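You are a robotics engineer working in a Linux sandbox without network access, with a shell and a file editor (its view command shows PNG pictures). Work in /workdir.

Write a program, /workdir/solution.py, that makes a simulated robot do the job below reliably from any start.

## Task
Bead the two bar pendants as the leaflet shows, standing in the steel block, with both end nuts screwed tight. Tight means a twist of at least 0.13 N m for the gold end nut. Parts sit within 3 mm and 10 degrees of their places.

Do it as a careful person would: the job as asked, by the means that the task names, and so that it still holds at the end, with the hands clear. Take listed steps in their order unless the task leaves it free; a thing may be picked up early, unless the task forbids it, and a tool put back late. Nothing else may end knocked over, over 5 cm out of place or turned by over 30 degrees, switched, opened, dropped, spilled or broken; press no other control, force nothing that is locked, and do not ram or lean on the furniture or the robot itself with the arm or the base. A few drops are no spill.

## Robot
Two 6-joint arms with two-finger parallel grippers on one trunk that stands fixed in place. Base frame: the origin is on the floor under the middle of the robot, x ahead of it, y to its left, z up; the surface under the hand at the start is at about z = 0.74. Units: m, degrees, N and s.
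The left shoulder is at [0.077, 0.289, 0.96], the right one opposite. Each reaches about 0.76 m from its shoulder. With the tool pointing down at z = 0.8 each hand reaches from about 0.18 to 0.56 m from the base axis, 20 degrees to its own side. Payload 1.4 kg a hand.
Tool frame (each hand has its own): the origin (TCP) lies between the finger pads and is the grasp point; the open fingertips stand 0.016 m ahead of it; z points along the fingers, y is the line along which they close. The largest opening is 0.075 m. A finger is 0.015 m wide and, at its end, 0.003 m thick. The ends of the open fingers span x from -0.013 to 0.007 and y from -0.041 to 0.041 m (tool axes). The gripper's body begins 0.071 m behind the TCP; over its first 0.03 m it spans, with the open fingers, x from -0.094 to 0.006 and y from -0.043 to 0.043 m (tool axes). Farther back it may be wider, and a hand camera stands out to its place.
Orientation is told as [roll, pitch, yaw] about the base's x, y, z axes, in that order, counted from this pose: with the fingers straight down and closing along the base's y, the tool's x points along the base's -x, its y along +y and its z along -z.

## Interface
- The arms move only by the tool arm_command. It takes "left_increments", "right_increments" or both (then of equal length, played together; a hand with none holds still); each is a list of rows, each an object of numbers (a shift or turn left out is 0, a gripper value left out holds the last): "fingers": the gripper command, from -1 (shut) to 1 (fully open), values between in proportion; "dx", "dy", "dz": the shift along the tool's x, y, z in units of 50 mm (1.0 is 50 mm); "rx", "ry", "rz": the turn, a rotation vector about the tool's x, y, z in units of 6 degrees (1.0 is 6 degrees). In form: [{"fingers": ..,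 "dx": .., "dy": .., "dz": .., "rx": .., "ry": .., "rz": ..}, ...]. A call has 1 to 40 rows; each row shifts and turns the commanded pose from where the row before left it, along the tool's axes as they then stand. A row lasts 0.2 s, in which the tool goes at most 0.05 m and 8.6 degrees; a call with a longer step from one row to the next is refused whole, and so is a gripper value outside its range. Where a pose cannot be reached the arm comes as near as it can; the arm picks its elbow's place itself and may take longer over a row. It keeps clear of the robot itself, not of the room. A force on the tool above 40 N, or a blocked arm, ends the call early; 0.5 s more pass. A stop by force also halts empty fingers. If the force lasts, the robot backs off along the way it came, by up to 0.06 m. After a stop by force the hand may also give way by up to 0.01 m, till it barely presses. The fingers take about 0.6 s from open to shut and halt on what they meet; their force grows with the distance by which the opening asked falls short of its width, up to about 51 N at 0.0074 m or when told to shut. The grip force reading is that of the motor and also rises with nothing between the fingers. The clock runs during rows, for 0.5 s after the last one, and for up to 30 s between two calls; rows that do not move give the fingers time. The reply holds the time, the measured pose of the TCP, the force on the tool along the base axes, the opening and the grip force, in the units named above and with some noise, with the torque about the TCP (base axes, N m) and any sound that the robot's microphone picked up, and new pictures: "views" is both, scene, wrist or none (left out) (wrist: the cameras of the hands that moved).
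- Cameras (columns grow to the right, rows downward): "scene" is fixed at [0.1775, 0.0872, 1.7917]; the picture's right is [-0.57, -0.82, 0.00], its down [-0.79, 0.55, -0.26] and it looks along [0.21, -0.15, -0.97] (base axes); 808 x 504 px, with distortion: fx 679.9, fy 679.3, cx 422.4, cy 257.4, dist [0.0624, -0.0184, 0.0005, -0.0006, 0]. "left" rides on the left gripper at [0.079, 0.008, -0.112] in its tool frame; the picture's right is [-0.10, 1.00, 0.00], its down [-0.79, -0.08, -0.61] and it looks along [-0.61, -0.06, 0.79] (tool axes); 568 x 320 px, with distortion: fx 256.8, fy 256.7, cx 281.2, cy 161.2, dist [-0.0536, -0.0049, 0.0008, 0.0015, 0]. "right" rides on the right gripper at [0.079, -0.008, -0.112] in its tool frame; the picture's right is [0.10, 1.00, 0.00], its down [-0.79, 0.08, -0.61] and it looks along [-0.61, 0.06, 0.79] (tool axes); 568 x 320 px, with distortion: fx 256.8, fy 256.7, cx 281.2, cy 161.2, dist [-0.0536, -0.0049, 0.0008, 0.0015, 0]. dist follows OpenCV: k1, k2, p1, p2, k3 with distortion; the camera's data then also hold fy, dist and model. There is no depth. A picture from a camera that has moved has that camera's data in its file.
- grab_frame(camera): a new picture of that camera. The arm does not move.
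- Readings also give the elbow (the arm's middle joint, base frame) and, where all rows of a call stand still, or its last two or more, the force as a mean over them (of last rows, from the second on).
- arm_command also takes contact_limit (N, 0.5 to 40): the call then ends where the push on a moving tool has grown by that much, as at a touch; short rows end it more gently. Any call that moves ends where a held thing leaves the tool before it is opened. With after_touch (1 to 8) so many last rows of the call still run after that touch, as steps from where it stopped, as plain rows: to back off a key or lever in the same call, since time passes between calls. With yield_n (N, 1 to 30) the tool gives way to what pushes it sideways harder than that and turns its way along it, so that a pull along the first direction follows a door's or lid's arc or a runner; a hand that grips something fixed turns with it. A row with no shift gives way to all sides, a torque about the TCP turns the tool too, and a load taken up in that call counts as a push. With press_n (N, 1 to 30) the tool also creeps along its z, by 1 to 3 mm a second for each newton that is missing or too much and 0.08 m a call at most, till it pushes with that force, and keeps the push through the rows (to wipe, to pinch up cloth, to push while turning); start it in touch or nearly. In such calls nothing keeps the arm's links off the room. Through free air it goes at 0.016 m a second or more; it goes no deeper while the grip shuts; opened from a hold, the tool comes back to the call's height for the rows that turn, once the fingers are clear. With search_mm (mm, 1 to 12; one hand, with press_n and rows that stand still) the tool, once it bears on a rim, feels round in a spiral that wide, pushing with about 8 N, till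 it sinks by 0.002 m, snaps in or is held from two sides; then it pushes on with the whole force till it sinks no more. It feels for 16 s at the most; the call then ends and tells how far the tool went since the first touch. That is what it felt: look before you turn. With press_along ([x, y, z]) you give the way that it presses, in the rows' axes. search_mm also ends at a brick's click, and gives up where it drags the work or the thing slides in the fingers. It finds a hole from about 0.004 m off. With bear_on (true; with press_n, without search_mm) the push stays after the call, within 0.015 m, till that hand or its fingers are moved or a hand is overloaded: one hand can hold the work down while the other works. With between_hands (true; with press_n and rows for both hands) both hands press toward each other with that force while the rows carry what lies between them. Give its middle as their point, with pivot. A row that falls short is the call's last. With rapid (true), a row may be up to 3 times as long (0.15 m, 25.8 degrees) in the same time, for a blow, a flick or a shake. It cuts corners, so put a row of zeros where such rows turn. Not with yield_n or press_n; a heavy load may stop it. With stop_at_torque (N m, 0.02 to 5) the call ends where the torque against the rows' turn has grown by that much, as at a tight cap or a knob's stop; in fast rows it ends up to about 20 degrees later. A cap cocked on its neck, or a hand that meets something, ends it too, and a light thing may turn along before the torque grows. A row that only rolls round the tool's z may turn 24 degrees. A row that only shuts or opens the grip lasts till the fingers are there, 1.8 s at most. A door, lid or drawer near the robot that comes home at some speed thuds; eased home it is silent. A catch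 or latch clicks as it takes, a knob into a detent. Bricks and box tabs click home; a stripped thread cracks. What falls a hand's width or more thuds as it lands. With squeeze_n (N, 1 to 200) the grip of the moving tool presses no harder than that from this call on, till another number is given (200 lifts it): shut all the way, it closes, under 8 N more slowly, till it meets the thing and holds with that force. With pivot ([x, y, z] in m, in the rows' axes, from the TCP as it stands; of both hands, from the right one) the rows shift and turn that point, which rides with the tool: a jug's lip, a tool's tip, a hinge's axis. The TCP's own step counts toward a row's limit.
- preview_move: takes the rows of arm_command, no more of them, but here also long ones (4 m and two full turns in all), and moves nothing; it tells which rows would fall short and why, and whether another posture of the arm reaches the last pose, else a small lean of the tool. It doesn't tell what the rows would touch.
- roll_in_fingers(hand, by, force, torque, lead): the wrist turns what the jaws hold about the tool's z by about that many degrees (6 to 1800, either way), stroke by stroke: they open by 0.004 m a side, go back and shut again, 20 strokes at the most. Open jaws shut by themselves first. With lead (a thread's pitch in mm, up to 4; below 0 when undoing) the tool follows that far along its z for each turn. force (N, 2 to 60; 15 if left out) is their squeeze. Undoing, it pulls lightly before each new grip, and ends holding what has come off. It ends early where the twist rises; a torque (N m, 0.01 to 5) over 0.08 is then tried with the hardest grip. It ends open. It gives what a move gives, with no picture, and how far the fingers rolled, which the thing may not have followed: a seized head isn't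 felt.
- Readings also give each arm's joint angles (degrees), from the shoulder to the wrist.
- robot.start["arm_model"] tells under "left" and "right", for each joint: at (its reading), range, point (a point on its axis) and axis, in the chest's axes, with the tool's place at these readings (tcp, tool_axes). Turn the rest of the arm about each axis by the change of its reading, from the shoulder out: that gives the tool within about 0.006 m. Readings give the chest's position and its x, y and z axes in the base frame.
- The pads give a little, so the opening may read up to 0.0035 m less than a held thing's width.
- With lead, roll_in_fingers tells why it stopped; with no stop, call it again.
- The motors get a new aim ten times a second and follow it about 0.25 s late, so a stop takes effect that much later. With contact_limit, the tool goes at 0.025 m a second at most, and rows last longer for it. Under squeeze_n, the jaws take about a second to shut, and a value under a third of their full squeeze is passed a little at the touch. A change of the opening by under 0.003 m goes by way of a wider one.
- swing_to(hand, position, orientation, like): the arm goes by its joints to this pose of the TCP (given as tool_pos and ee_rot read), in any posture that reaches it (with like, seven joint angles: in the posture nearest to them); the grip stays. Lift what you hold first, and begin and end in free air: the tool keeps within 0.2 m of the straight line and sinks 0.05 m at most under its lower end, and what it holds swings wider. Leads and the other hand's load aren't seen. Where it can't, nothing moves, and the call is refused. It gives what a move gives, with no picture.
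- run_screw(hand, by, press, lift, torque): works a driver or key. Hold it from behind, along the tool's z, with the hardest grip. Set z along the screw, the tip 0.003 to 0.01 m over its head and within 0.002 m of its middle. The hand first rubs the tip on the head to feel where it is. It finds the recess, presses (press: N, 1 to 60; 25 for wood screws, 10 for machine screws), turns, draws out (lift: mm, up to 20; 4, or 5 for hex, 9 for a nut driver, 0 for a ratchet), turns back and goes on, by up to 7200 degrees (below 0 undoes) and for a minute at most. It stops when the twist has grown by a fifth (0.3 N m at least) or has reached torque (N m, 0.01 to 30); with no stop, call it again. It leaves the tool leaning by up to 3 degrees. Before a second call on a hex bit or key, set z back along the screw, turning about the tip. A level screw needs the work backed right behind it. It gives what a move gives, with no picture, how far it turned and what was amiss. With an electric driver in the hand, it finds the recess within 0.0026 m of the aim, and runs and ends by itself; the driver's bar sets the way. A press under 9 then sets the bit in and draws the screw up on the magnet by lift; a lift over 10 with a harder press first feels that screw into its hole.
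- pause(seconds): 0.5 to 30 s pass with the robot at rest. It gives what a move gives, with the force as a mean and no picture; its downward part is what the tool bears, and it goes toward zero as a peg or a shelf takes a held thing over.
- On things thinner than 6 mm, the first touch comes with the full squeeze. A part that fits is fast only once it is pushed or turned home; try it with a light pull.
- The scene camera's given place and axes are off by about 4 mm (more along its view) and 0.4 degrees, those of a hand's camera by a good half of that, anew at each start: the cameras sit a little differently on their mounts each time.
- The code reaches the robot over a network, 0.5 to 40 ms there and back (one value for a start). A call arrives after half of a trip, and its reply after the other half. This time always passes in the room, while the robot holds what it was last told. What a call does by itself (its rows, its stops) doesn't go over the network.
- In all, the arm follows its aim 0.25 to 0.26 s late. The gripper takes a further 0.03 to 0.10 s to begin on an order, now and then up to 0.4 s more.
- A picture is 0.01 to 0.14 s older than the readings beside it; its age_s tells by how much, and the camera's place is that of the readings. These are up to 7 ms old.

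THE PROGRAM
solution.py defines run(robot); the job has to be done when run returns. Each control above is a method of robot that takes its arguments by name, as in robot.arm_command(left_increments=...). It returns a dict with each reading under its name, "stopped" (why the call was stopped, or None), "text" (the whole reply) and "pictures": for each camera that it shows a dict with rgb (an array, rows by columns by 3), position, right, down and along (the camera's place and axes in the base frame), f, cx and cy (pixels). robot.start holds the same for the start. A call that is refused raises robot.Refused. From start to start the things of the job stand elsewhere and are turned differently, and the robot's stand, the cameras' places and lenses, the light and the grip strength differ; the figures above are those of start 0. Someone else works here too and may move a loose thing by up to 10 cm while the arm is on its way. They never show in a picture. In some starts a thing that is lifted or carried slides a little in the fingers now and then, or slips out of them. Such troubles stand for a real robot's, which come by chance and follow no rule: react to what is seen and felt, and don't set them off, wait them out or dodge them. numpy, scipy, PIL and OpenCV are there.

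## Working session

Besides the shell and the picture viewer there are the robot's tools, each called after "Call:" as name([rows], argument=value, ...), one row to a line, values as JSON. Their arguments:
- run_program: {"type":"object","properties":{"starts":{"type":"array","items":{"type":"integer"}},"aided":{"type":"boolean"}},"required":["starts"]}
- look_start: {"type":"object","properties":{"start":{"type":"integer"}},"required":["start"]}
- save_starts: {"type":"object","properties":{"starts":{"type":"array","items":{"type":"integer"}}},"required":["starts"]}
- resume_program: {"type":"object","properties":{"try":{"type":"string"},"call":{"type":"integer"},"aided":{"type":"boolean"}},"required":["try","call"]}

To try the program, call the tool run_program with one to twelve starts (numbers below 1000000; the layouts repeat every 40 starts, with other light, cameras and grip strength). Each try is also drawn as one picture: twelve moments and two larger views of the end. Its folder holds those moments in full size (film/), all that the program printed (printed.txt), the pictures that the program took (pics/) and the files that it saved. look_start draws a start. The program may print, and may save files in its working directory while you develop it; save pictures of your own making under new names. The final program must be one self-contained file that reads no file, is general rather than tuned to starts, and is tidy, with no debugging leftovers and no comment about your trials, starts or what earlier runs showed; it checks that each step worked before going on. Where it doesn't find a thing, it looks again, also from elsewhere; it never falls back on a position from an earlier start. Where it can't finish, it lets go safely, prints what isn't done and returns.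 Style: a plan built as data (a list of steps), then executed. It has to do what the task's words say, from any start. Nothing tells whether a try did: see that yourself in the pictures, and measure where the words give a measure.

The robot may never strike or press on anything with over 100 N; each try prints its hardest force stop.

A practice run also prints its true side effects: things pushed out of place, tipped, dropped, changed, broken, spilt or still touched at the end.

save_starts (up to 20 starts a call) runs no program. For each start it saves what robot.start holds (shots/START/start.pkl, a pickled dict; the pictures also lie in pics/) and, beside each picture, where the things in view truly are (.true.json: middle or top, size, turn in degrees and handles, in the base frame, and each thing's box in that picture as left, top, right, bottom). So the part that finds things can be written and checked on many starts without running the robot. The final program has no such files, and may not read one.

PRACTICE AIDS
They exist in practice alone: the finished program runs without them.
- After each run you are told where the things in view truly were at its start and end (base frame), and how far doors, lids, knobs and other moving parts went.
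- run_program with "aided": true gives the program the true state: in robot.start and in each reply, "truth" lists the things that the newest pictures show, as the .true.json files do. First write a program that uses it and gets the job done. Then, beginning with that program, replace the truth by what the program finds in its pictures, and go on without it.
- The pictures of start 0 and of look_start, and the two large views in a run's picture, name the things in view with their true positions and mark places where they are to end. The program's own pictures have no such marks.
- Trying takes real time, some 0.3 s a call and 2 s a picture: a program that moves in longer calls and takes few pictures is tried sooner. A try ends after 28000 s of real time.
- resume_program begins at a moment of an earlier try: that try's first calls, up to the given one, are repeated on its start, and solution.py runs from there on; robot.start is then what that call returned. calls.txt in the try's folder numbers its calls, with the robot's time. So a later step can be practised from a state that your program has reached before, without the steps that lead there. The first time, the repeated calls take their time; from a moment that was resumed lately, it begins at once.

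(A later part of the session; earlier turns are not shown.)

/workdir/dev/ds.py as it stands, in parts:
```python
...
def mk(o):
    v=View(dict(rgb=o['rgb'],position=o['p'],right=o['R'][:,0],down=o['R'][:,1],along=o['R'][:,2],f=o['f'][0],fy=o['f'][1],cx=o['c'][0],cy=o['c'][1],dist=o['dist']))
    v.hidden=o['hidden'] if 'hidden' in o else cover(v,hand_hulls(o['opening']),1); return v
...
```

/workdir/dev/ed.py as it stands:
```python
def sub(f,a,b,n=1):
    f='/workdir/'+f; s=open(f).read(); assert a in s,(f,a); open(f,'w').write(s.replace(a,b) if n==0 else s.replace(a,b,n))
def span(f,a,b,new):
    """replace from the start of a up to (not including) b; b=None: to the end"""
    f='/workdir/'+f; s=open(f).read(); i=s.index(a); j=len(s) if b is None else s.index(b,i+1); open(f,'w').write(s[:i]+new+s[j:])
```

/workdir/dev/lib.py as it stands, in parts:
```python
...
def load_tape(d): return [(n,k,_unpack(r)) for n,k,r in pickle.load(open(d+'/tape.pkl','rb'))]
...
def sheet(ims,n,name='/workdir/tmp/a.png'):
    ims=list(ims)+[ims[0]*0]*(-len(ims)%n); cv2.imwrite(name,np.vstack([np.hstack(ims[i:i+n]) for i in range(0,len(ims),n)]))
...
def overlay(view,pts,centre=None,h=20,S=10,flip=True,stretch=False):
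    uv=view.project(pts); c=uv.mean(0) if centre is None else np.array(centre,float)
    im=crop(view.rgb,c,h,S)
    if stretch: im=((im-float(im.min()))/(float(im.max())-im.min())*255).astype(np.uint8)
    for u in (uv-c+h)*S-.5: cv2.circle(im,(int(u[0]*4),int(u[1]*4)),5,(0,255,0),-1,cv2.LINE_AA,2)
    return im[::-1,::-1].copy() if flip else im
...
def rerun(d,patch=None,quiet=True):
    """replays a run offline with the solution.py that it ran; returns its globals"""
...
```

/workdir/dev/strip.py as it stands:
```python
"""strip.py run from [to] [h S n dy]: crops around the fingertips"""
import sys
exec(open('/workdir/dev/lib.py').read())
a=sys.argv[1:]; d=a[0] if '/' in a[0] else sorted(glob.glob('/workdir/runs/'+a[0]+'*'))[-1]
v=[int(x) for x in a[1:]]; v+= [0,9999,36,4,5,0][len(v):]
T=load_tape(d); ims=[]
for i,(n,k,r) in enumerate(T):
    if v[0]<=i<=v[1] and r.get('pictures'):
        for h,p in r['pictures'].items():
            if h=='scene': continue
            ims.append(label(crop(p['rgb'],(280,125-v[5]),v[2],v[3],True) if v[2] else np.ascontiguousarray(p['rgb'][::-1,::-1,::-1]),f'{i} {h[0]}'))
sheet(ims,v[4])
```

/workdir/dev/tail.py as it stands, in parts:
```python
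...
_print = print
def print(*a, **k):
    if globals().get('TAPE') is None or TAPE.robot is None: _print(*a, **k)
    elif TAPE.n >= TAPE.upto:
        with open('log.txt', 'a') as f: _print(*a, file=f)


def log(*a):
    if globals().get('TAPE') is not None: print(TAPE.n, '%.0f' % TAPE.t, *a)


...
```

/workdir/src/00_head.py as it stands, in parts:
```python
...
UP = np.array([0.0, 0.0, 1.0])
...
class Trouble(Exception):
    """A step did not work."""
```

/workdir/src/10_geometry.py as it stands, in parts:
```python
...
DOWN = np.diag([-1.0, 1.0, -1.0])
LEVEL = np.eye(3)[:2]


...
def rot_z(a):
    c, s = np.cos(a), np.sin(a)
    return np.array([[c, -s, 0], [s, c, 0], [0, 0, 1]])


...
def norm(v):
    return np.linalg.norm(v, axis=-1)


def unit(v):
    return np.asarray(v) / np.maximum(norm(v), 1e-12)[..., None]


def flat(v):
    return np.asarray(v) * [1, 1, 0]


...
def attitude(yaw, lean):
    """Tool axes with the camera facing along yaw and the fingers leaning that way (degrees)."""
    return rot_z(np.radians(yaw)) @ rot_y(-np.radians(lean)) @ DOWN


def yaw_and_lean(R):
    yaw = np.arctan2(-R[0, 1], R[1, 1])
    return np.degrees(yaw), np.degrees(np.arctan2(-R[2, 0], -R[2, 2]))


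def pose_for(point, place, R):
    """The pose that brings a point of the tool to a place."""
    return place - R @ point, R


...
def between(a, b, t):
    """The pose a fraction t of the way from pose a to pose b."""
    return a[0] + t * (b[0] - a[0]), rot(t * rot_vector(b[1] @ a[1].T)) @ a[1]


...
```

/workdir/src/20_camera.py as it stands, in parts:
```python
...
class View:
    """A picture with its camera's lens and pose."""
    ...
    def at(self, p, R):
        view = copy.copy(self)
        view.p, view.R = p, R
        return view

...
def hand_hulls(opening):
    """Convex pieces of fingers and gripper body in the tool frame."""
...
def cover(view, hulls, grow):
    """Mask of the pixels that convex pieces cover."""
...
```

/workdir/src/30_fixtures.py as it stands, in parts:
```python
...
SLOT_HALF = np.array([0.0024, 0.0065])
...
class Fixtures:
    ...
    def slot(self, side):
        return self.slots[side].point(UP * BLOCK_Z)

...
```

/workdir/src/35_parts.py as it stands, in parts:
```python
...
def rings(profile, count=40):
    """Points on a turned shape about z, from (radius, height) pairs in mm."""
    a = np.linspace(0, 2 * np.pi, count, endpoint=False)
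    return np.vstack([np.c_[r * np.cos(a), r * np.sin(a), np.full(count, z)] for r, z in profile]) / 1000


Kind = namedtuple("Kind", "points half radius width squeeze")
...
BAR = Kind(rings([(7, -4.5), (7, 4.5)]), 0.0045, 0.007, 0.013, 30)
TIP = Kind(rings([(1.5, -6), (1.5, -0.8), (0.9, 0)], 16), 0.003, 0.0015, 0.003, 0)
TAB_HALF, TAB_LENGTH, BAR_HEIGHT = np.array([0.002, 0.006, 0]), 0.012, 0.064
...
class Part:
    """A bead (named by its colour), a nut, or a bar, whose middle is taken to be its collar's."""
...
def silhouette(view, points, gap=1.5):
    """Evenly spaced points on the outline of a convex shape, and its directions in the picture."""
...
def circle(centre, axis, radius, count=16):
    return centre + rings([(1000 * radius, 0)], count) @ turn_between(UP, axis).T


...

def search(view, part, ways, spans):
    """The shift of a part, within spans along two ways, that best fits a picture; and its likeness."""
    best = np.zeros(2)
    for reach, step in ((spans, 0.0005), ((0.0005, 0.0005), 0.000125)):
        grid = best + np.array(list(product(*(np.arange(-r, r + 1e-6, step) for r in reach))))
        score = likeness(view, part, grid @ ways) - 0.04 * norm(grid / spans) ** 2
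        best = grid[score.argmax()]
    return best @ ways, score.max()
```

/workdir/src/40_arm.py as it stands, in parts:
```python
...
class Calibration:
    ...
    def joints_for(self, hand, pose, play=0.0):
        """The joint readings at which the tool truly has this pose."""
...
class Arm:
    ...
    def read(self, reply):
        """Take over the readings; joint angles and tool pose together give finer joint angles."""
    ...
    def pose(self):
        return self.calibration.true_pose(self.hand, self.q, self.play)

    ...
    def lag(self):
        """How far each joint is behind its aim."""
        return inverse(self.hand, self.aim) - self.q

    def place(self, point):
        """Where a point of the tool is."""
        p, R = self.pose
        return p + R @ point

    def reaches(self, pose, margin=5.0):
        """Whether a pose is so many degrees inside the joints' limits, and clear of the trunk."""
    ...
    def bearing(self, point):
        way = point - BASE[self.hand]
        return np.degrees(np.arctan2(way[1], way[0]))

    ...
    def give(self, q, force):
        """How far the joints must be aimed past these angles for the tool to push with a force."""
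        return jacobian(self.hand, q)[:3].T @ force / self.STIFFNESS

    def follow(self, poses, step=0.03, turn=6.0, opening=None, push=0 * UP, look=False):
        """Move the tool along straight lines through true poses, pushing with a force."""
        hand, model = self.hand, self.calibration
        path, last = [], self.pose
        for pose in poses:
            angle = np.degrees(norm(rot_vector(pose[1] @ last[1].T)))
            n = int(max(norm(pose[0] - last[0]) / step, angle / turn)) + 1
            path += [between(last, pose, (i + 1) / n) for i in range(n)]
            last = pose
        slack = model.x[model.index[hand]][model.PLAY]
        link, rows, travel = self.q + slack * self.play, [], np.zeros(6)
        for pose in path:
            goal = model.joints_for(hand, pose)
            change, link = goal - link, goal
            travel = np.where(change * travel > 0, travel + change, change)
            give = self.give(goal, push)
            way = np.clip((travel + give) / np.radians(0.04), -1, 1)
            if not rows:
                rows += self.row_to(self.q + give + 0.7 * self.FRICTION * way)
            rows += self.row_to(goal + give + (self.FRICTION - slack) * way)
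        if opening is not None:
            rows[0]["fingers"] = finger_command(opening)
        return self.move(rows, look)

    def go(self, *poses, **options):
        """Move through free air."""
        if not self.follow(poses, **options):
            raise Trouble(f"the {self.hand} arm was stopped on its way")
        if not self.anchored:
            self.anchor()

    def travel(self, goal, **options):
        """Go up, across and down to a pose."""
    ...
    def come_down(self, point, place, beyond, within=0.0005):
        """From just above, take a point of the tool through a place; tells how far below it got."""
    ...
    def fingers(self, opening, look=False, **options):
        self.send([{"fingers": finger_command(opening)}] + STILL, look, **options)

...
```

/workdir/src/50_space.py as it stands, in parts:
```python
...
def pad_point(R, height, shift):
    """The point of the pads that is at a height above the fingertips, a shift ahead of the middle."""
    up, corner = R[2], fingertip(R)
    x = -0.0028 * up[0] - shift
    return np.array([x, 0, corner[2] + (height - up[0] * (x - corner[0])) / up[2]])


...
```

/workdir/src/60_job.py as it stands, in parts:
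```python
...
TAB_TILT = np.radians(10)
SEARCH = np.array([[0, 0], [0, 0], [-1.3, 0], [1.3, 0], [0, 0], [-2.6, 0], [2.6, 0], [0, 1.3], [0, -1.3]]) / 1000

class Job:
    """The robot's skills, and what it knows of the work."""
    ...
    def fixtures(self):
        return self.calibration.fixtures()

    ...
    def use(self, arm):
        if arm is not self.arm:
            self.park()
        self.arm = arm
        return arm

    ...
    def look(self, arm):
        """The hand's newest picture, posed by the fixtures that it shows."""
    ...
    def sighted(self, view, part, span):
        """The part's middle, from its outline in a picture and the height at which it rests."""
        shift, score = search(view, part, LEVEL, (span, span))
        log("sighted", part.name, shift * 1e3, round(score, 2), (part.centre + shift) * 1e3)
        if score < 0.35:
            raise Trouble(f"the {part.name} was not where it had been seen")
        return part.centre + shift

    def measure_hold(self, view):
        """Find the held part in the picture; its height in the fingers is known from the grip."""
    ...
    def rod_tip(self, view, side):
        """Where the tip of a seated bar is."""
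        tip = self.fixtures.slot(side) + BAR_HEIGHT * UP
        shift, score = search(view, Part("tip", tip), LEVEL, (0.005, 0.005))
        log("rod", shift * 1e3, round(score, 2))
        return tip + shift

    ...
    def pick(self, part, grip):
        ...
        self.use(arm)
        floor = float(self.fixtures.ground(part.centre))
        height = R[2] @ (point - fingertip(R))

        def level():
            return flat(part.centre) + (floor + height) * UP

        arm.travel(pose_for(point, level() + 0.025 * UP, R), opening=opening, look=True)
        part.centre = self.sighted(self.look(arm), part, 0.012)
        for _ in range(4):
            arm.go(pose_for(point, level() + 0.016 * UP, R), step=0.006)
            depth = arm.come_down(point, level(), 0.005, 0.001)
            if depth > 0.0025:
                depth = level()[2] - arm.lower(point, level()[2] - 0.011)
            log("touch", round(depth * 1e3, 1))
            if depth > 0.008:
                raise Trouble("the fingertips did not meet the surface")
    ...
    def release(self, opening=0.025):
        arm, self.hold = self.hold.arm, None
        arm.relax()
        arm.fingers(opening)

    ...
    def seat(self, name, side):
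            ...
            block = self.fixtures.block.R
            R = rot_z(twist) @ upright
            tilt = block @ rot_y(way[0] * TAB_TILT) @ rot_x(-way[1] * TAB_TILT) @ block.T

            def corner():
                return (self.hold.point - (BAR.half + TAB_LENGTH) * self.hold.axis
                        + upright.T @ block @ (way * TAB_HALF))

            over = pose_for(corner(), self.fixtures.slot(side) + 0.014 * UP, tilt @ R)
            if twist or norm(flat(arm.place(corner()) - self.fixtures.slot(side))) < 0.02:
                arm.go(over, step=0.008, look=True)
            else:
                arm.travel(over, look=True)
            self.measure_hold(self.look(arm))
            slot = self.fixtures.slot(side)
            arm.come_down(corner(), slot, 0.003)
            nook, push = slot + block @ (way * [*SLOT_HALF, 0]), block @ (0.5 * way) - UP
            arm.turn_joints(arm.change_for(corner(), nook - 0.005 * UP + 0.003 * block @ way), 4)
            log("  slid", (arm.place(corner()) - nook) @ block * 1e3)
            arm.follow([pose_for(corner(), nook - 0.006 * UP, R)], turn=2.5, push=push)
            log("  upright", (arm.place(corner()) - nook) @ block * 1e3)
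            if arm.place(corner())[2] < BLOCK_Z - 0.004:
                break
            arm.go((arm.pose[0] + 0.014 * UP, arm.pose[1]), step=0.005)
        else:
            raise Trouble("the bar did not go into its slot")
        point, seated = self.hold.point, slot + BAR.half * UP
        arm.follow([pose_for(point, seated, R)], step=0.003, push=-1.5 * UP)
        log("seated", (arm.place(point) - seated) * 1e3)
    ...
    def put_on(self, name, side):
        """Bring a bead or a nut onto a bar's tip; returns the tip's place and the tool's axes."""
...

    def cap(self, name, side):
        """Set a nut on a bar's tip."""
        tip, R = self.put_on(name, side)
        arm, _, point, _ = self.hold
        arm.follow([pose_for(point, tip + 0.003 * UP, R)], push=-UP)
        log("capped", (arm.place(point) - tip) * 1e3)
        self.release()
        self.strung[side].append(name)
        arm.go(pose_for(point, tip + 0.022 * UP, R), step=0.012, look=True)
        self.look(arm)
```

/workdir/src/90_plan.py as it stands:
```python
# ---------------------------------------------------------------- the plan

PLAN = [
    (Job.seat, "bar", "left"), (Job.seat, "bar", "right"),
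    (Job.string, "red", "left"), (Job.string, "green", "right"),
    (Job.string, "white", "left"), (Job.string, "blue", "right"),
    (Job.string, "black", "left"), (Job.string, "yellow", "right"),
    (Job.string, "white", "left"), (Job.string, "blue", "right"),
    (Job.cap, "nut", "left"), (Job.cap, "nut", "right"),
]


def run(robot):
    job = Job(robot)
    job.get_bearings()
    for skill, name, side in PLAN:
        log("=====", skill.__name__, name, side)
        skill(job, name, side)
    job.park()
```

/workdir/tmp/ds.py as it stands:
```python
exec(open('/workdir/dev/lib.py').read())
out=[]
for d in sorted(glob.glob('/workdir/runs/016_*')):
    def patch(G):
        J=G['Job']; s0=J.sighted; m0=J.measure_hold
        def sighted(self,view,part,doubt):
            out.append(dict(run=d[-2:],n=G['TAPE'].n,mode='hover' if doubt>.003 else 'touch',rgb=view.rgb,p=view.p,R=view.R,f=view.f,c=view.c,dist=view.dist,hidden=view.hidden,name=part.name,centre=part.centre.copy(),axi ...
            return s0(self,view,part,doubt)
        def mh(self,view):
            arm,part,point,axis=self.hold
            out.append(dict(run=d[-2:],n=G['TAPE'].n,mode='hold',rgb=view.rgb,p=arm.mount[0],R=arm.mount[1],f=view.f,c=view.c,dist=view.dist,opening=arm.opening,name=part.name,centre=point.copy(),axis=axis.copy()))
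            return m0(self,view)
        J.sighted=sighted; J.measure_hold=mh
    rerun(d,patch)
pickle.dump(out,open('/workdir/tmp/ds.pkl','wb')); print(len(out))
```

```bash
cd /workdir; tail -32 runs/023_start53/log.txt | head -18 | cut -c1-120; python3 dev/strip.py 023_start53 144 170 50 3 4 0; cat > tmp/t.py <<'EOF'
exec(open('/workdir/dev/lib.py').read())
T=load_tape('/workdir/runs/023_start53')
for i,(n,k,r) in enumerate(T):
    if i in (74,91,96,103,107,128,135):
        tr=r['truth']; b=[t for t in tr if 'bead' in t['name'].split() and t['centre'][2]>.83][0]; bar=min((t for t in tr if 'bar' in t['name']),key=lambda t:norm(np.array(t['centre'])-b['centre']))
        print(i,(np.array(b['centre'])-bar['centre']-[0,0,.044])*1e3,b['tilt'],bar['tilt'],bar['centre'])
    if i>144: print(i,n,r.get('left_joint angles'),r.get('left_tool_pos'),[t['centre'] for t in r.get('truth') or [] if 'blue' in t['name']])
EOF
python3 tmp/t.py
```

```text
144 226 grip blue [0.69 0.06 0.75] left [-21.  42.] [ 1.87  0.   13.32] False
148 240 look l False 6/6
148 240 sighted blue [-4.87 -2.    0.  ] 0.71 [684.13  57.   746.  ]
150 243     line up [-8.63 -0.71] [-0.3  -1.16 -0.07 -0.34  0.54  0.42]
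152 245     line up [ 0.84 -0.73] [-0.09 -0.06  0.25 -0.31  0.06  0.03]
154 247     line up [ 0.4  -0.87] [-0.02  0.6  -0.36  0.15 -0.09 -0.  ]
156 249     down [ 1.05  0.55 -2.19] [-0.01  0.96 -0.48  0.79  0.06  0.  ]
156 249 touch 2.2
159 252 look l True 30/30
159 252 sighted blue [-0.25  4.    0.  ] 0.24 [683.88  61.   746.  ]
Traceback (most recent call last):
  File "solution.py", line 1647, in run
    MAIN(TAPE)
    ~~~~^^^^^^
  File "solution.py", line 1555, in run
    skill(job, name, side)
    ~~~~~^^^^^^^^^^^^^^^^^
  File "solution.py", line 1515, in string
74 [ 0. -2. 13.] 1 0 [0.485, -0.115, 0.802]
91 [-1.  1. 13.] 1 0 [0.485, -0.185, 0.802]
96 [-1.  0. 10.] 1 0 [0.485, -0.185, 0.802]
103 [ 0.  0. 12.] 3 0 [0.485, -0.185, 0.802]
107 [-1. -1. 10.] 3 0 [0.485, -0.185, 0.802]
128 [-3.  1. 14.] 1 0 [0.485, -0.115, 0.802]
135 [0. 1. 9.] 1 0 [0.485, -0.115, 0.802]
145 arm_command [-35.5, -15.0, 0.0, 118.7, 65.1, 83.4, -3.7] [0.2385, 0.4072, 0.972] [[0.621, 0.05, 0.746], [0.694, 0.075, 0.746]]
146 arm_command [19.3, 79.3, 0.0, 28.7, 29.3, 89.2, 1.6] [0.6834, 0.0783, 0.7836] [[0.621, 0.05, 0.746], [0.694, 0.075, 0.746]]
147 arm_command [19.3, 79.3, 0.0, 28.7, 29.3, 89.3, 1.6] [0.6834, 0.0783, 0.7836] [[0.621, 0.05, 0.746], [0.694, 0.075, 0.746]]
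148 arm_command [19.3, 79.3, 0.0, 28.7, 29.3, 89.3, 1.6] [0.6834, 0.0783, 0.7835] [[0.621, 0.05, 0.746], [0.694, 0.075, 0.746]]
149 arm_command [19.6, 78.3, 0.0, 33.5, 26.0, 89.3, 1.7] [0.6778, 0.0764, 0.7707] [[0.621, 0.05, 0.746], [0.694, 0.075, 0.746]]
150 arm_command [19.6, 78.3, 0.0, 33.5, 26.0, 89.3, 1.7] [0.6778, 0.0763, 0.7707] [[0.621, 0.05, 0.746], [0.694, 0.075, 0.746]]
151 arm_command [19.5, 78.4, 0.0, 33.3, 23.9, 89.2, 1.7] [0.6858, 0.0744, 0.7764] [[0.621, 0.05, 0.746], [0.694, 0.075, 0.746]]
152 arm_command [19.5, 78.4, 0.0, 33.3, 23.9, 89.2, 1.7] [0.6858, 0.0743, 0.7764] [[0.621, 0.05, 0.746], [0.694, 0.075, 0.746]]
153 arm_command [19.5, 79.1, 0.0, 33.7, 23.8, 89.3, 1.7] [0.6826, 0.076, 0.7652] [[0.621, 0.05, 0.746], [0.694, 0.075, 0.746]]
154 arm_command [19.5, 79.1, 0.0, 33.7, 23.8, 89.3, 1.7] [0.6826, 0.076, 0.7652] [[0.621, 0.05, 0.746], [0.694, 0.075, 0.746]]
155 arm_command [19.5, 79.4, 0.0, 34.2, 22.9, 89.2, 1.7] [0.6821, 0.0761, 0.7601] [[0.621, 0.05, 0.746], [0.694, 0.075, 0.746]]
156 arm_command [19.5, 79.5, 0.0, 34.2, 22.9, 89.2, 1.7] [0.6821, 0.0761, 0.7601] [[0.621, 0.05, 0.746], [0.694, 0.075, 0.746]]
157 arm_command [19.5, 79.3, 0.0, 34.5, 22.5, 89.2, 1.7] [0.6828, 0.0761, 0.7605] [[0.621, 0.05, 0.746], [0.694, 0.075, 0.746]]
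158 arm_command [19.5, 79.3, 0.0, 34.5, 22.5, 89.2, 1.7] [0.6828, 0.0761, 0.7607] [[0.621, 0.05, 0.746], [0.694, 0.075, 0.746]]
159 arm_command [19.5, 79.3, 0.0, 34.5, 22.5, 89.2, 1.7] [0.6828, 0.0761, 0.7607] [[0.621, 0.05, 0.746], [0.694, 0.075, 0.746]]
```

View /workdir/tmp/a.png

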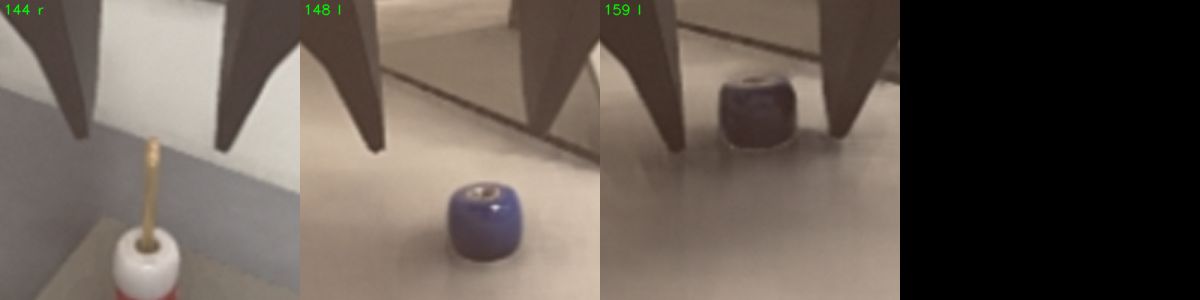

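```bash
cd /workdir; cat > tmp/t.py <<'EOF'
__name__='x'; exec(open('/workdir/dev/ds.py').read())
D=pickle.load(open('/workdir/tmp/ds2.pkl','rb')); a=[];b=[]
for o in D:
    if o['run']!='53' or o['n'] not in (74,91,96,128,135): continue
    v=mk(o); part=Part(o['name'],o['centre'],o['axis'])
    if o['mode']=='hold': ways=np.array([np.cross(part.axis,[0,1,0]),[0,1,0]]); spans=(.009,.0015)
    else: ways=LEVEL; spans=(.005,.005)
    d,s=search(v,part,ways,spans)
    line=silhouette(v,part.points+d,2)[0]
    if o['mode']=='hold': line=np.vstack([line,circle(part.centre+d+.006*part.axis,part.axis,.0029)])
    (a if o['mode']=='hold' else b).append(overlay(v,line,h=16,S=9,stretch=True))
sheet(a+b,5)
EOF
python3 tmp/t.py
```

```text
(no output)
```

View /workdir/tmp/a.png

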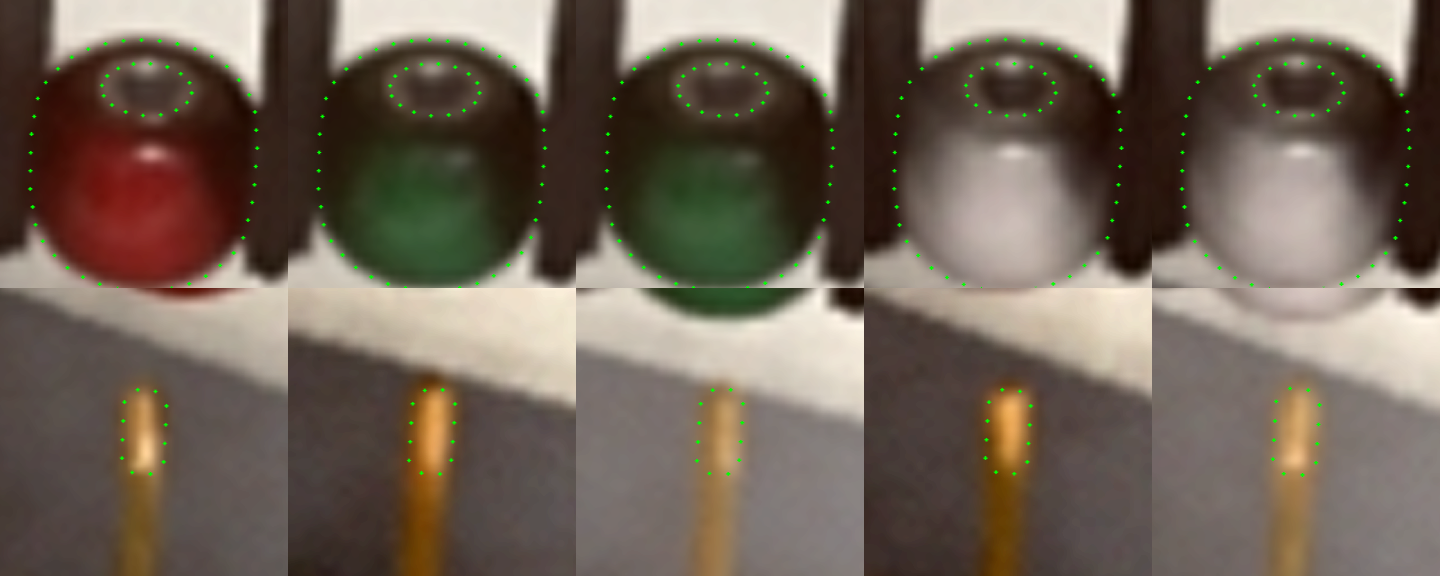

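```bash
cd /workdir; cat > dev/bias.py <<'EOF'
exec(open('/workdir/dev/lib.py').read())
def conv(view): return View(dict(rgb=view.rgb,position=view.p,right=view.R[:,0],down=view.R[:,1],along=view.R[:,2],f=view.f[0],fy=view.f[1],cx=view.c[0],cy=view.c[1],dist=view.dist))
for d in sorted(sum((glob.glob('/workdir/runs/'+p+'*') for p in sys.argv[1:]),[])):
    E=[]
    def patch(G):
        J=G['Job']; r0=J.rod_tip
        def rt(self,view,side):
            if self.hold:
                arm,part,point,axis=self.hold; v=conv(view); v.hidden=view.hidden
                tip=self.fixtures.slot(side)+.064*UP; sh,s=search(v,Part('tip',tip),LEVEL,(.005,.005))
                w=v.at(*arm.mount); w.hidden=cover(w,hand_hulls(arm.opening),1)
                dd,s2=search(w,Part(part.name,point,axis),np.array([np.cross(axis,[0,1,0]),[0,1,0]]),(.009,.0015))
                c=arm.place(point+dd); tr=G['TAPE'].truth; B=np.array([t for n,k,r in G['TAPE'].log for t in r.get('truth') or [] if 'board' in t['name']][0]['centre'])
                W=lambda x:self.fixtures.board.point(np.array(x)-flat(B))
                b=min(tr,key=lambda t:norm(W(t['centre'])-c)); A=rot_z(np.radians(yaw_and_lean(arm.pose[1])[0]))
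                e=(c-W(b['centre']))@A*1e3; E.append(np.r_[e,(sh@A)[:2]*1e3,e[:2]-(sh@A)[:2]*1e3])
                if len(sys.argv)<3: _print(G['TAPE'].n,arm.hand[0],part.name,E[-1],round(s,2),round(s2,2))
            return r0(self,view,side)
        J.rod_tip=rt
    rerun(d,patch)
    if E: _print(d[-11:],len(E),'bead err, rod shift, relative:',np.mean(E,0),np.std(E,0))
EOF
python3 dev/bias.py 016_start44;  python3 dev/bias.py 023_start53
```

```text
107 l red [-0.92  0.76  0.49 -1.6   0.52  0.68  0.25] 0.62 0.94
121 l green [-1.27  0.77  1.14 -0.8   0.01 -0.47  0.76] 0.63 0.86
126 l green [-1.66  1.56  1.83 -0.82  0.18 -0.84  1.39] 0.6 0.9
149 l white [-1.53  1.11  1.47 -0.71  0.35 -0.82  0.77] 0.66 0.89
161 l blue [-0.9   1.32  2.29 -2.32  0.1   1.43  1.21] 0.47 0.81
173 l black [-1.76  1.5   1.45 -0.44  0.26 -1.31  1.24] 0.63 0.89
188 r yellow [-0.93  0.01  1.72 -0.52 -0.11 -0.41  0.12] 0.66 0.64
201 l white [-1.14  0.88  1.25 -0.45  0.44 -0.7   0.45] 0.59 0.9
225 l blue [-2.1   0.37  1.55 -0.43 -0.14 -1.68  0.5 ] 0.64 0.94
016_start44 9 bead err, rod shift, relative: [-1.36  0.92  1.47 -0.9   0.18 -0.46  0.74] [0.41 0.49 0.47 0.61 0.22 0.91 0.43]
74 r red [ 0.84  0.51  0.05 -1.16  0.46  2.    0.05] 0.58 0.95
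91 r green [ 1.25  0.29 -0.28 -2.18 -0.49  3.44  0.79] 0.61 0.98
96 r green [ 1.08  0.23  0.15 -1.73 -0.22  2.8   0.45] 0.56 0.99
103 r green [ 1.25  0.12 -0.26 -1.7  -0.1   2.94  0.22] 0.58 1.0
107 r green [ 0.87  0.69 -0.04 -1.55 -0.01  2.42  0.7 ] 0.57 1.0
128 r white [ 1.31 -0.12 -0.27 -1.46  0.05  2.77 -0.18] 0.63 0.8
135 r white [ 0.88 -0.22 -0.03 -1.46  0.05  2.34 -0.27] 0.71 0.78
  end: Trouble('the blue was not where it had been seen')
023_start53 7 bead err, rod shift, relative: [ 1.07  0.21 -0.1  -1.61 -0.04  2.67  0.25] [0.19 0.3  0.16 0.29 0.27 0.43 0.38]
```

```bash
cd /workdir; cat > tmp/t.py <<'EOF'
exec(open('/workdir/dev/ed.py').read())
f='src/35_parts.py'
sub(f,'TIP = Kind(rings([(1.5, -6), (1.5, -0.8), (0.9, 0)], 16)','TIP = Kind(rings([(1.5, -7.5), (1.5, -2.3), (0.9, -1.5)], 16)')
sub(f,'def search(','''def level_ways(view, place):
    """Level shifts that move a place by one unit across the line of sight."""
    ray = unit(place - view.p)
    ahead = unit(flat(ray))
    return np.array([ahead / max(-ray[2], 0.25), np.cross(UP, ahead)])


def search(''')
sub('src/10_geometry.py','LEVEL = np.eye(3)[:2]\n','')
f='src/40_arm.py'
sub(f,'''        for pose in poses:
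            angle''','''        for pose, force in zip(poses, np.broadcast_to(push, (len(poses), 3))):
            angle''')
sub(f,'path += [between(last, pose, (i + 1) / n) for i in range(n)]','path += [(between(last, pose, (i + 1) / n), force) for i in range(n)]')
sub(f,'        for pose in path:\n','        for pose, force in path:\n')
sub(f,'self.give(goal, push)','self.give(goal, force)')
sub(f,'pushing with a force."""','pushing with a force (or one each)."""')
f='src/60_job.py'
sub(f,'search(view, part, LEVEL, (span, span))','search(view, part, level_ways(view, part.centre), (span, span))')
sub(f,'if score < 0.35:','if score < 0.3:')
sub(f,'part, 0.012)','part, 0.009)')
sub(f,'search(view, Part("tip", tip), LEVEL, (0.005, 0.005))','search(view, Part("tip", tip), level_ways(view, tip), (0.003, 0.005))')
span(f,'            over = pose_for(corner(), self.fixtures.slot','            log("  upright"','''            def entry():
                return self.fixtures.slot(side) + block @ (way * [0.0005, 0.003, 0])

            over = pose_for(corner(), entry() + 0.014 * UP, tilt @ R)
            if norm(flat(arm.pose[0] - over[0])) < 0.02:
                arm.go(over, step=0.008, look=True)
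            else:
                arm.travel(over, look=True)
            self.measure_hold(self.look(arm))
            slot = self.fixtures.slot(side)
            arm.come_down(corner(), entry(), 0.002, 0.0008)
            nook, pushes = slot + block @ (way * [*SLOT_HALF, 0]), (TAB_PUSHES * (way + UP)) @ block.T
            arm.follow([pose_for(corner(), nook - 0.003 * UP, arm.pose[1])] * len(pushes), push=pushes)
            log("  slid", (arm.place(corner()) - nook) @ block * 1e3)
            arm.follow([pose_for(corner(), nook - 0.006 * UP, R)], turn=2.5, push=pushes[-1])
''')
sub(f,'SEARCH = np.array([[0, 0], [0, 0], [-1.3, 0], [1.3, 0], [0, 0], [-2.6, 0], [2.6, 0], [0, 1.3], [0, -1.3]]) / 1000',
'''TAB_PUSHES = np.repeat([[2.5, 0, -0.5], [0.3, 3, -0.5], [2, 0.3, -1], [0.3, 2, -1], [0.3, 0.3, -1.5]], 3, 0)
SEARCH = np.array([[0, 0], [1.5, 0], [-1.5, 0], [0, 0], [3, 0], [-3, 0], [0, 1.3], [0, -1.3]]) / 1000''')
span(f,'    def cap(self',None,'''    def cap(self, name, side):
        """Set a nut on a bar's tip."""
        tip, R = self.put_on(name, side)
        arm, _, point, _ = self.hold
        arm.follow([pose_for(point, tip + 0.003 * UP, R)], push=-UP)
        log("capped", (arm.place(point) - tip) * 1e3)
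        self.release()
        self.strung[side].append(name)
        arm.go(pose_for(point, tip + 0.022 * UP, R), step=0.012, look=True)
        self.look(arm)

    def stroke_for(self, place):
        """An arm, and the poses of its widest clockwise stroke about a nut."""
        for span in range(90, 20, -10):
            for arm in sorted(self.arms.values(), key=lambda arm: arm is not self.arm):
                turns = [attitude(arm.bearing(place) + turn, 15) for turn in np.linspace(span, -span, span // 4 + 2)]
                poses = [pose_for(pad_point(R, 0.0065, 0), place, R) for R in turns]
                if all(arm.reaches(pose) and self.calibration.joints_for(arm.hand, pose)[2] > arm.STRETCHED
                       for pose in poses):
                    return arm, poses
        raise Trouble("no arm can turn the nut")

    def tighten(self, name, side):
        """Screw a nut down, stroke by stroke."""
        place = self.fixtures.slot(side) + (BAR_HEIGHT + 0.001) * UP
        arm, poses = self.stroke_for(place)
        self.use(arm)
        p, R = poses[0]
        arm.travel((p + 0.025 * UP, R), opening=0.025, look=True)
        self.look(arm)
        arm.go(poses[0], step=0.006)
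        count = 0
        for stroke in range(int(2600 / (8 * len(poses)))):
            squeeze = 10 + 4 * count
            arm.fingers(0, squeeze_n=squeeze)
            point = pad_point(R, 0.0065, 0)
            log("stroke", stroke, len(poses), squeeze, round(arm.opening * 1e3, 1), (arm.place(point) - place) * 1e3)
            arm.follow(poses[1:], turn=8.4, push=-UP * (1.0 if stroke < 2 else 0.0), look=True)
            log("   turned", np.degrees(arm.lag), (arm.place(point) - place) * 1e3, arm.reply[arm.hand + "_moment"],
                [(t["centre"], t["yaw"], t["tilt"]) for t in TAPE.truth if ("nut" in t["name"] or "block" in t["name"] or "bar" in t["name"]) and norm(flat(TAPE.to_world(t["centre"]) - place)) < (0.04 if "block" in t["name"] else 0.02)])
            count += abs(np.degrees(arm.lag[5])) > 0.9
            arm.fingers(0.024)
            if count > 3:
                break
            arm.go(*poses[-2::-1], turn=8.4)
        arm.go((arm.pose[0] + 0.03 * UP, arm.pose[1]), step=0.01)
''')
sub('src/90_plan.py','(Job.cap, "nut", "left"), (Job.cap, "nut", "right"),','(Job.cap, "nut", "left"), (Job.tighten, "nut", "left"),\n    (Job.cap, "nut", "right"), (Job.tighten, "nut", "right"),')
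sub('dev/bias.py',"LEVEL,(.005,.005)","level_ways(v,tip),(.003,.005)")
EOF
python3 tmp/t.py; python3 dev/build.py exp/aid.py
```

```text
(no output)
```

Call:
run_program(starts=[42,44,46], aided=true)

```text
start 42: the program ran to its end; ended at 948 s after 455 calls; force stops 0; side effects: none; picture: runs/024_start42/film.png
truly, at the start (base frame, m): gold pendant bar middle [0.425, -0.17, 0.79], turned -90.0 degrees; red bead middle [0.222, 0.21, 0.746], turned 48.0 degrees; white bead middle [0.465, 0.211, 0.756], turned 78.0 degrees; black bead middle [0.48, 0.259, 0.756], turned -34.0 degrees; white bead middle [0.535, -0.05, 0.746], turned 58.0 degrees; gold pendant bar middle [0.425, -0.23, 0.79], turned -90.0 degrees; green bead middle [0.41, 0.3, 0.756], turned 91.0 degrees; blue bead middle [0.224, 0.008, 0.746], turned 118.0 degrees; yellow bead middle [0.22, 0.109, 0.746], turned -153.0 degrees; blue bead middle [0.506, 0.09, 0.746], turned 83.0 degrees; gold end nut middle [0.377, -0.091, 0.758], turned -172.0 degrees; gold end nut middle [0.387, -0.307, 0.758], turned 113.0 degrees; purple bead middle [0.32, 0.222, 0.756], turned -90.0 degrees; steel beading block middle [0.385, 0.0, 0.763], turned -90.0 degrees; grey beading board middle [0.375, 0.0, 0.752], turned -90.0 degrees; pink bead middle [0.375, 0.27, 0.756], turned -90.0 degrees
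truly, at the end (base frame, m): gold pendant bar middle [0.385, 0.035, 0.802], turned -90.0 degrees; red bead middle [0.383, 0.052, 0.782], turned 32.0 degrees; white bead middle [0.271, -0.049, 0.756], turned 21.0 degrees; black bead middle [0.386, 0.052, 0.794], turned -64.0 degrees; white bead middle [0.282, 0.078, 0.757], turned 74.0 degrees; gold pendant bar middle [0.385, -0.035, 0.802], turned -94.0 degrees; green bead middle [0.256, 0.064, 0.747], turned 166.0 degrees; blue bead middle [0.382, -0.02, 0.782], turned 133.0 degrees; yellow bead middle [0.324, 0.102, 0.756], turned 178.0 degrees; blue bead middle [0.376, 0.018, 0.782], turned -3.0 degrees; gold end nut middle [0.366, 0.032, 0.782], turned 2.0 degrees; gold end nut middle [0.385, -0.035, 0.84], turned 147.0 degrees; pink bead middle [0.375, 0.27, 0.756], turned -90.0 degrees; purple bead middle [0.32, 0.222, 0.756], turned -90.0 degrees; teal display cloth middle [0.555, -0.535, 0.766]; yellow polishing cloth middle [0.54, 0.527, 0.757]
calls 455 pictures 113

start 44: the program ran to its end; ended at 441 s after 254 calls; force stops 0; side effects: none; picture: runs/024_start44/film.png
truly, at the start (base frame, m): gold pendant bar middle [0.425, -0.22, 0.79], turned -90.0 degrees; red bead middle [0.427, 0.338, 0.746], turned 95.0 degrees; white bead middle [0.449, -0.022, 0.756], turned 78.0 degrees; black bead middle [0.519, 0.067, 0.746], turned -164.0 degrees; white bead middle [0.218, 0.091, 0.746], turned -100.0 degrees; gold pendant bar middle [0.425, -0.28, 0.79], turned -90.0 degrees; green bead middle [0.289, 0.008, 0.756], turned -96.0 degrees; blue bead middle [0.222, 0.054, 0.746], turned -15.0 degrees; yellow bead middle [0.45, -0.189, 0.756], turned 47.0 degrees;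 blue bead middle [0.422, 0.126, 0.756], turned 100.0 degrees; gold end nut middle [0.364, -0.142, 0.758], turned 106.0 degrees; gold end nut middle [0.373, -0.347, 0.758], turned 90.0 degrees; purple bead middle [0.32, 0.172, 0.756], turned -90.0 degrees; pink bead middle [0.375, 0.22, 0.756], turned -90.0 degrees; steel beading block middle [0.385, -0.05, 0.763], turned -90.0 degrees; grey beading board middle [0.375, -0.05, 0.752], turned -90.0 degrees
truly, at the end (base frame, m): gold pendant bar middle [0.384, -0.015, 0.802], turned -90.0 degrees; red bead middle [0.385, -0.015, 0.791], turned 27.0 degrees; white bead middle [0.385, -0.015, 0.826], turned 68.0 degrees; black bead middle [0.385, -0.015, 0.814], turned 162.0 degrees; white bead middle [0.385, -0.015, 0.803], turned -107.0 degrees; gold pendant bar middle [0.384, -0.085, 0.802], turned -90.0 degrees; green bead middle [0.384, -0.085, 0.791], turned -88.0 degrees; blue bead middle [0.384, -0.085, 0.826], turned -27.0 degrees; yellow bead middle [0.384, -0.085, 0.814], turned 57.0 degrees; blue bead middle [0.385, -0.085, 0.803], turned 76.0 degrees; gold end nut middle [0.328, -0.209, 0.758], turned 111.0 degrees; gold end nut middle [0.373, -0.347, 0.758], turned 90.0 degrees; grey beading board middle [0.375, -0.05, 0.752], turned -90.0 degrees; steel beading block middle [0.385, -0.05, 0.763], turned -90.0 degrees; purple bead middle [0.32, 0.172, 0.756], turned -90.0 degrees; pink bead middle [0.375, 0.22, 0.756], turned -90.0 degrees
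in pick
    part.centre = self.sighted(self.look(arm), part, 0.009)
                  ~~~~~~~~~~~~^^^^^^^^^^^^^^^^^^^^^^^^^^^^^
  File "solution.py", line 1367, in sighted
    raise Trouble(f"the {part.name} was not where it had been seen")
<run_path>.Trouble: the nut was not where it had been seen

calls 254 pictures 71

start 46: the program ran to its end; ended at 148 s after 80 calls; force stops 0; side effects: bar is still touched; picture: runs/024_start46/film.png
truly, at the start (base frame, m): gold pendant bar middle [0.525, -0.27, 0.79], turned -90.0 degrees; red bead middle [0.33, 0.137, 0.746], turned -56.0 degrees; white bead middle [0.313, 0.223, 0.746], turned 112.0 degrees; black bead middle [0.56, 0.139, 0.756], turned 71.0 degrees; white bead middle [0.546, 0.244, 0.746], turned 56.0 degrees; gold pendant bar middle [0.525, -0.33, 0.79], turned -90.0 degrees; green bead middle [0.324, 0.1, 0.746], turned 55.0 degrees; blue bead middle [0.314, -0.139, 0.746], turned -44.0 degrees; yellow bead middle [0.62, -0.057, 0.746], turned -81.0 degrees; blue bead middle [0.31, -0.029, 0.746], turned 43.0 degrees; gold end nut middle [0.598, -0.247, 0.748], turned 66.0 degrees; gold end nut middle [0.478, -0.405, 0.758], turned -169.0 degrees; purple bead middle [0.42, 0.122, 0.756], turned -90.0 degrees; pink bead middle [0.475, 0.17, 0.756], turned -90.0 degrees; steel beading block middle [0.485, -0.1, 0.763], turned -90.0 degrees; grey beading board middle [0.475, -0.1, 0.752], turned -90.0 degrees
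truly, at the end (base frame, m): gold pendant bar middle [0.48, -0.053, 0.822], turned -97.0 degrees; red bead middle [0.33, 0.137, 0.746], turned -56.0 degrees; white bead middle [0.313, 0.223, 0.746], turned 112.0 degrees; black bead middle [0.56, 0.139, 0.756], turned 71.0 degrees; white bead middle [0.546, 0.244, 0.746], turned 56.0 degrees; gold pendant bar middle [0.525, -0.33, 0.79], turned -90.0 degrees; green bead middle [0.324, 0.1, 0.746], turned 55.0 degrees; blue bead middle [0.314, -0.139, 0.746], turned -44.0 degrees; yellow bead middle [0.62, -0.057, 0.746], turned -81.0 degrees; blue bead middle [0.31, -0.029, 0.746], turned 43.0 degrees; gold end nut middle [0.598, -0.247, 0.748], turned 66.0 degrees; gold end nut middle [0.478, -0.405, 0.758], turned -169.0 degrees; steel beading block middle [0.485, -0.1, 0.763], turned -90.0 degrees; grey beading board middle [0.475, -0.1, 0.752], turned -90.0 degrees; purple bead middle [0.42, 0.122, 0.756], turned -90.0 degrees; pink bead middle [0.475, 0.17, 0.756], turned -90.0 degrees
tion.py", line 1702, in run
    MAIN(TAPE)
    ~~~~^^^^^^
  File "solution.py", line 1610, in run
    skill(job, name, side)
    ~~~~~^^^^^^^^^^^^^^^^^
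  File "solution.py", line 1499, in seat
    raise Trouble("the bar did not go into its slot")
<run_path>.Trouble: the bar did not go into its slot

calls 80 pictures 20
```

```bash
cd /workdir; python3 dev/bias.py 024_start42 | tail -12; python3 dev/bias.py 024_start44 x | tail -1; grep "slid\|upright\|seated\|down" runs/024_start46/log.txt | cut -c1-100; echo; for s in 42 44; do grep "slid\|upright\|seated" runs/024_start$s/log.txt | cut -c1-100; done; python3 dev/strip.py 024_start42 48 160 40 3 7 5
```

```text
99 l green [ 9.58 -7.08 -2.52  1.78 -4.53  7.8  -2.55] 0.19 1.05
120 l white [ 6.75 -8.5  -1.1  -2.18  0.96  8.93 -9.46] 0.16 0.95
144 l blue [10.06 -7.87 -1.69 -0.18 -5.   10.24 -2.87] 0.2 0.99
162 l black [  5.67  -8.87  -0.39  -1.82   3.37   7.49 -12.24] 0.17 1.03
209 l yellow [ 7.54 -6.93 -1.19 -1.46 -4.07  9.   -2.86] 0.18 1.01
236 l white [ 2.37 -8.6   1.57 -4.39 -5.16  6.77 -3.44] 0.26 0.81
280 l blue [ 7.65 -7.94 -2.07 -2.8  -4.63 10.45 -3.31] 0.18 1.02
289 l blue [ 7.51 -6.38 -0.95  3.8  -4.51  3.71 -1.87] 0.22 1.01
311 l nut [ 6.25 -8.91 -1.43 -0.8   0.16  7.06 -9.08] 0.07 0.52
385 r nut [ 1.64  1.01  0.46  0.62 -0.57  1.02  1.58] 0.58 0.54
392 r nut [ 0.89  0.47  0.38 -0.25 -1.28  1.14  1.75] 0.67 0.54
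024_start42 12 bead err, rod shift, relative: [ 6.07 -6.59 -0.84 -0.79 -1.91  6.85 -4.69] [2.83 3.4  1.12 2.07 2.98 3.09 4.6 ]
024_start44 11 bead err, rod shift, relative: [ 0.38  0.34  0.15  0.43 -0.11 -0.06  0.45] [0.32 0.2  0.4  0.33 0.31 0.33 0.38]
29 63     down [ 0.15  0.86 -0.38] [ 0.09  1.55  0.07 -0.05  0.04  0.01]
37 75     down [-0.47  0.01  0.14] [-0.08  0.9   0.02 -0.01  0.05 -0.03]
38 80   slid [-0.56 16.52 -0.94]
39 82   upright [ 0.62 10.53 -0.87]
44 88     down [-2.09 -0.74 -1.53] [-0.02  1.49 -0.42  0.06 -0.09  0.02]
45 92   slid [-2.17 15.33 -1.77]
46 94   upright [-0.02  9.91 -1.65]
51 100     down [-1.03 -0.81 -1.66] [-0.03  1.15 -0.22  0.2   0.03 -0.01]
52 104   slid [-0.42 14.68 -1.53]
53 106   upright [ 0.67  9.85 -1.29]
58 112     down [-0.47 -1.16 -2.05] [-0.01  0.99 -0.01 -0.1   0.05 -0.01]
59 116   slid [-0.53 14.49 -1.45]
60 118   upright [ 0.64 10.97 -1.38]
68 126     down [ 0.27 -0.09 -0.06] [-0.01  0.88  0.02 -0.01  0.01  0.01]
69 131   slid [-2.24 15.73 -1.3 ]
70 133   upright [ 0.12  9.63 -1.59]
77 141     down [-0.17  0.21 -0.12] [-0.04  0.88  0.05 -0.04  0.01 -0.  ]
78 145   slid [-0.46 17.49 -0.79]
79 147   upright [ 1.32 13.05 -0.47]

31 76   slid [-2.63 -1.77 -5.33]
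32 78   upright [ -1.34  -1.65 -10.97]
33 79 seated [-1.86 -1.37 -0.3 ]
49 107   slid [ 0.56  0.73 -4.25]
50 109   upright [-0.92 -0.22 -9.37]
51 110 seated [-0.97 -1.9   0.22]
29 72   slid [ 0.7  -1.45 -6.07]
30 74   upright [  0.2   -0.39 -10.69]
31 75 seated [-0.25 -0.07 -0.58]
47 103   slid [ 1.31 -0.55 -3.21]
48 105   upright [ 0.52 -0.49 -8.76]
49 106 seated [-0.23 -0.35 -0.49]
```

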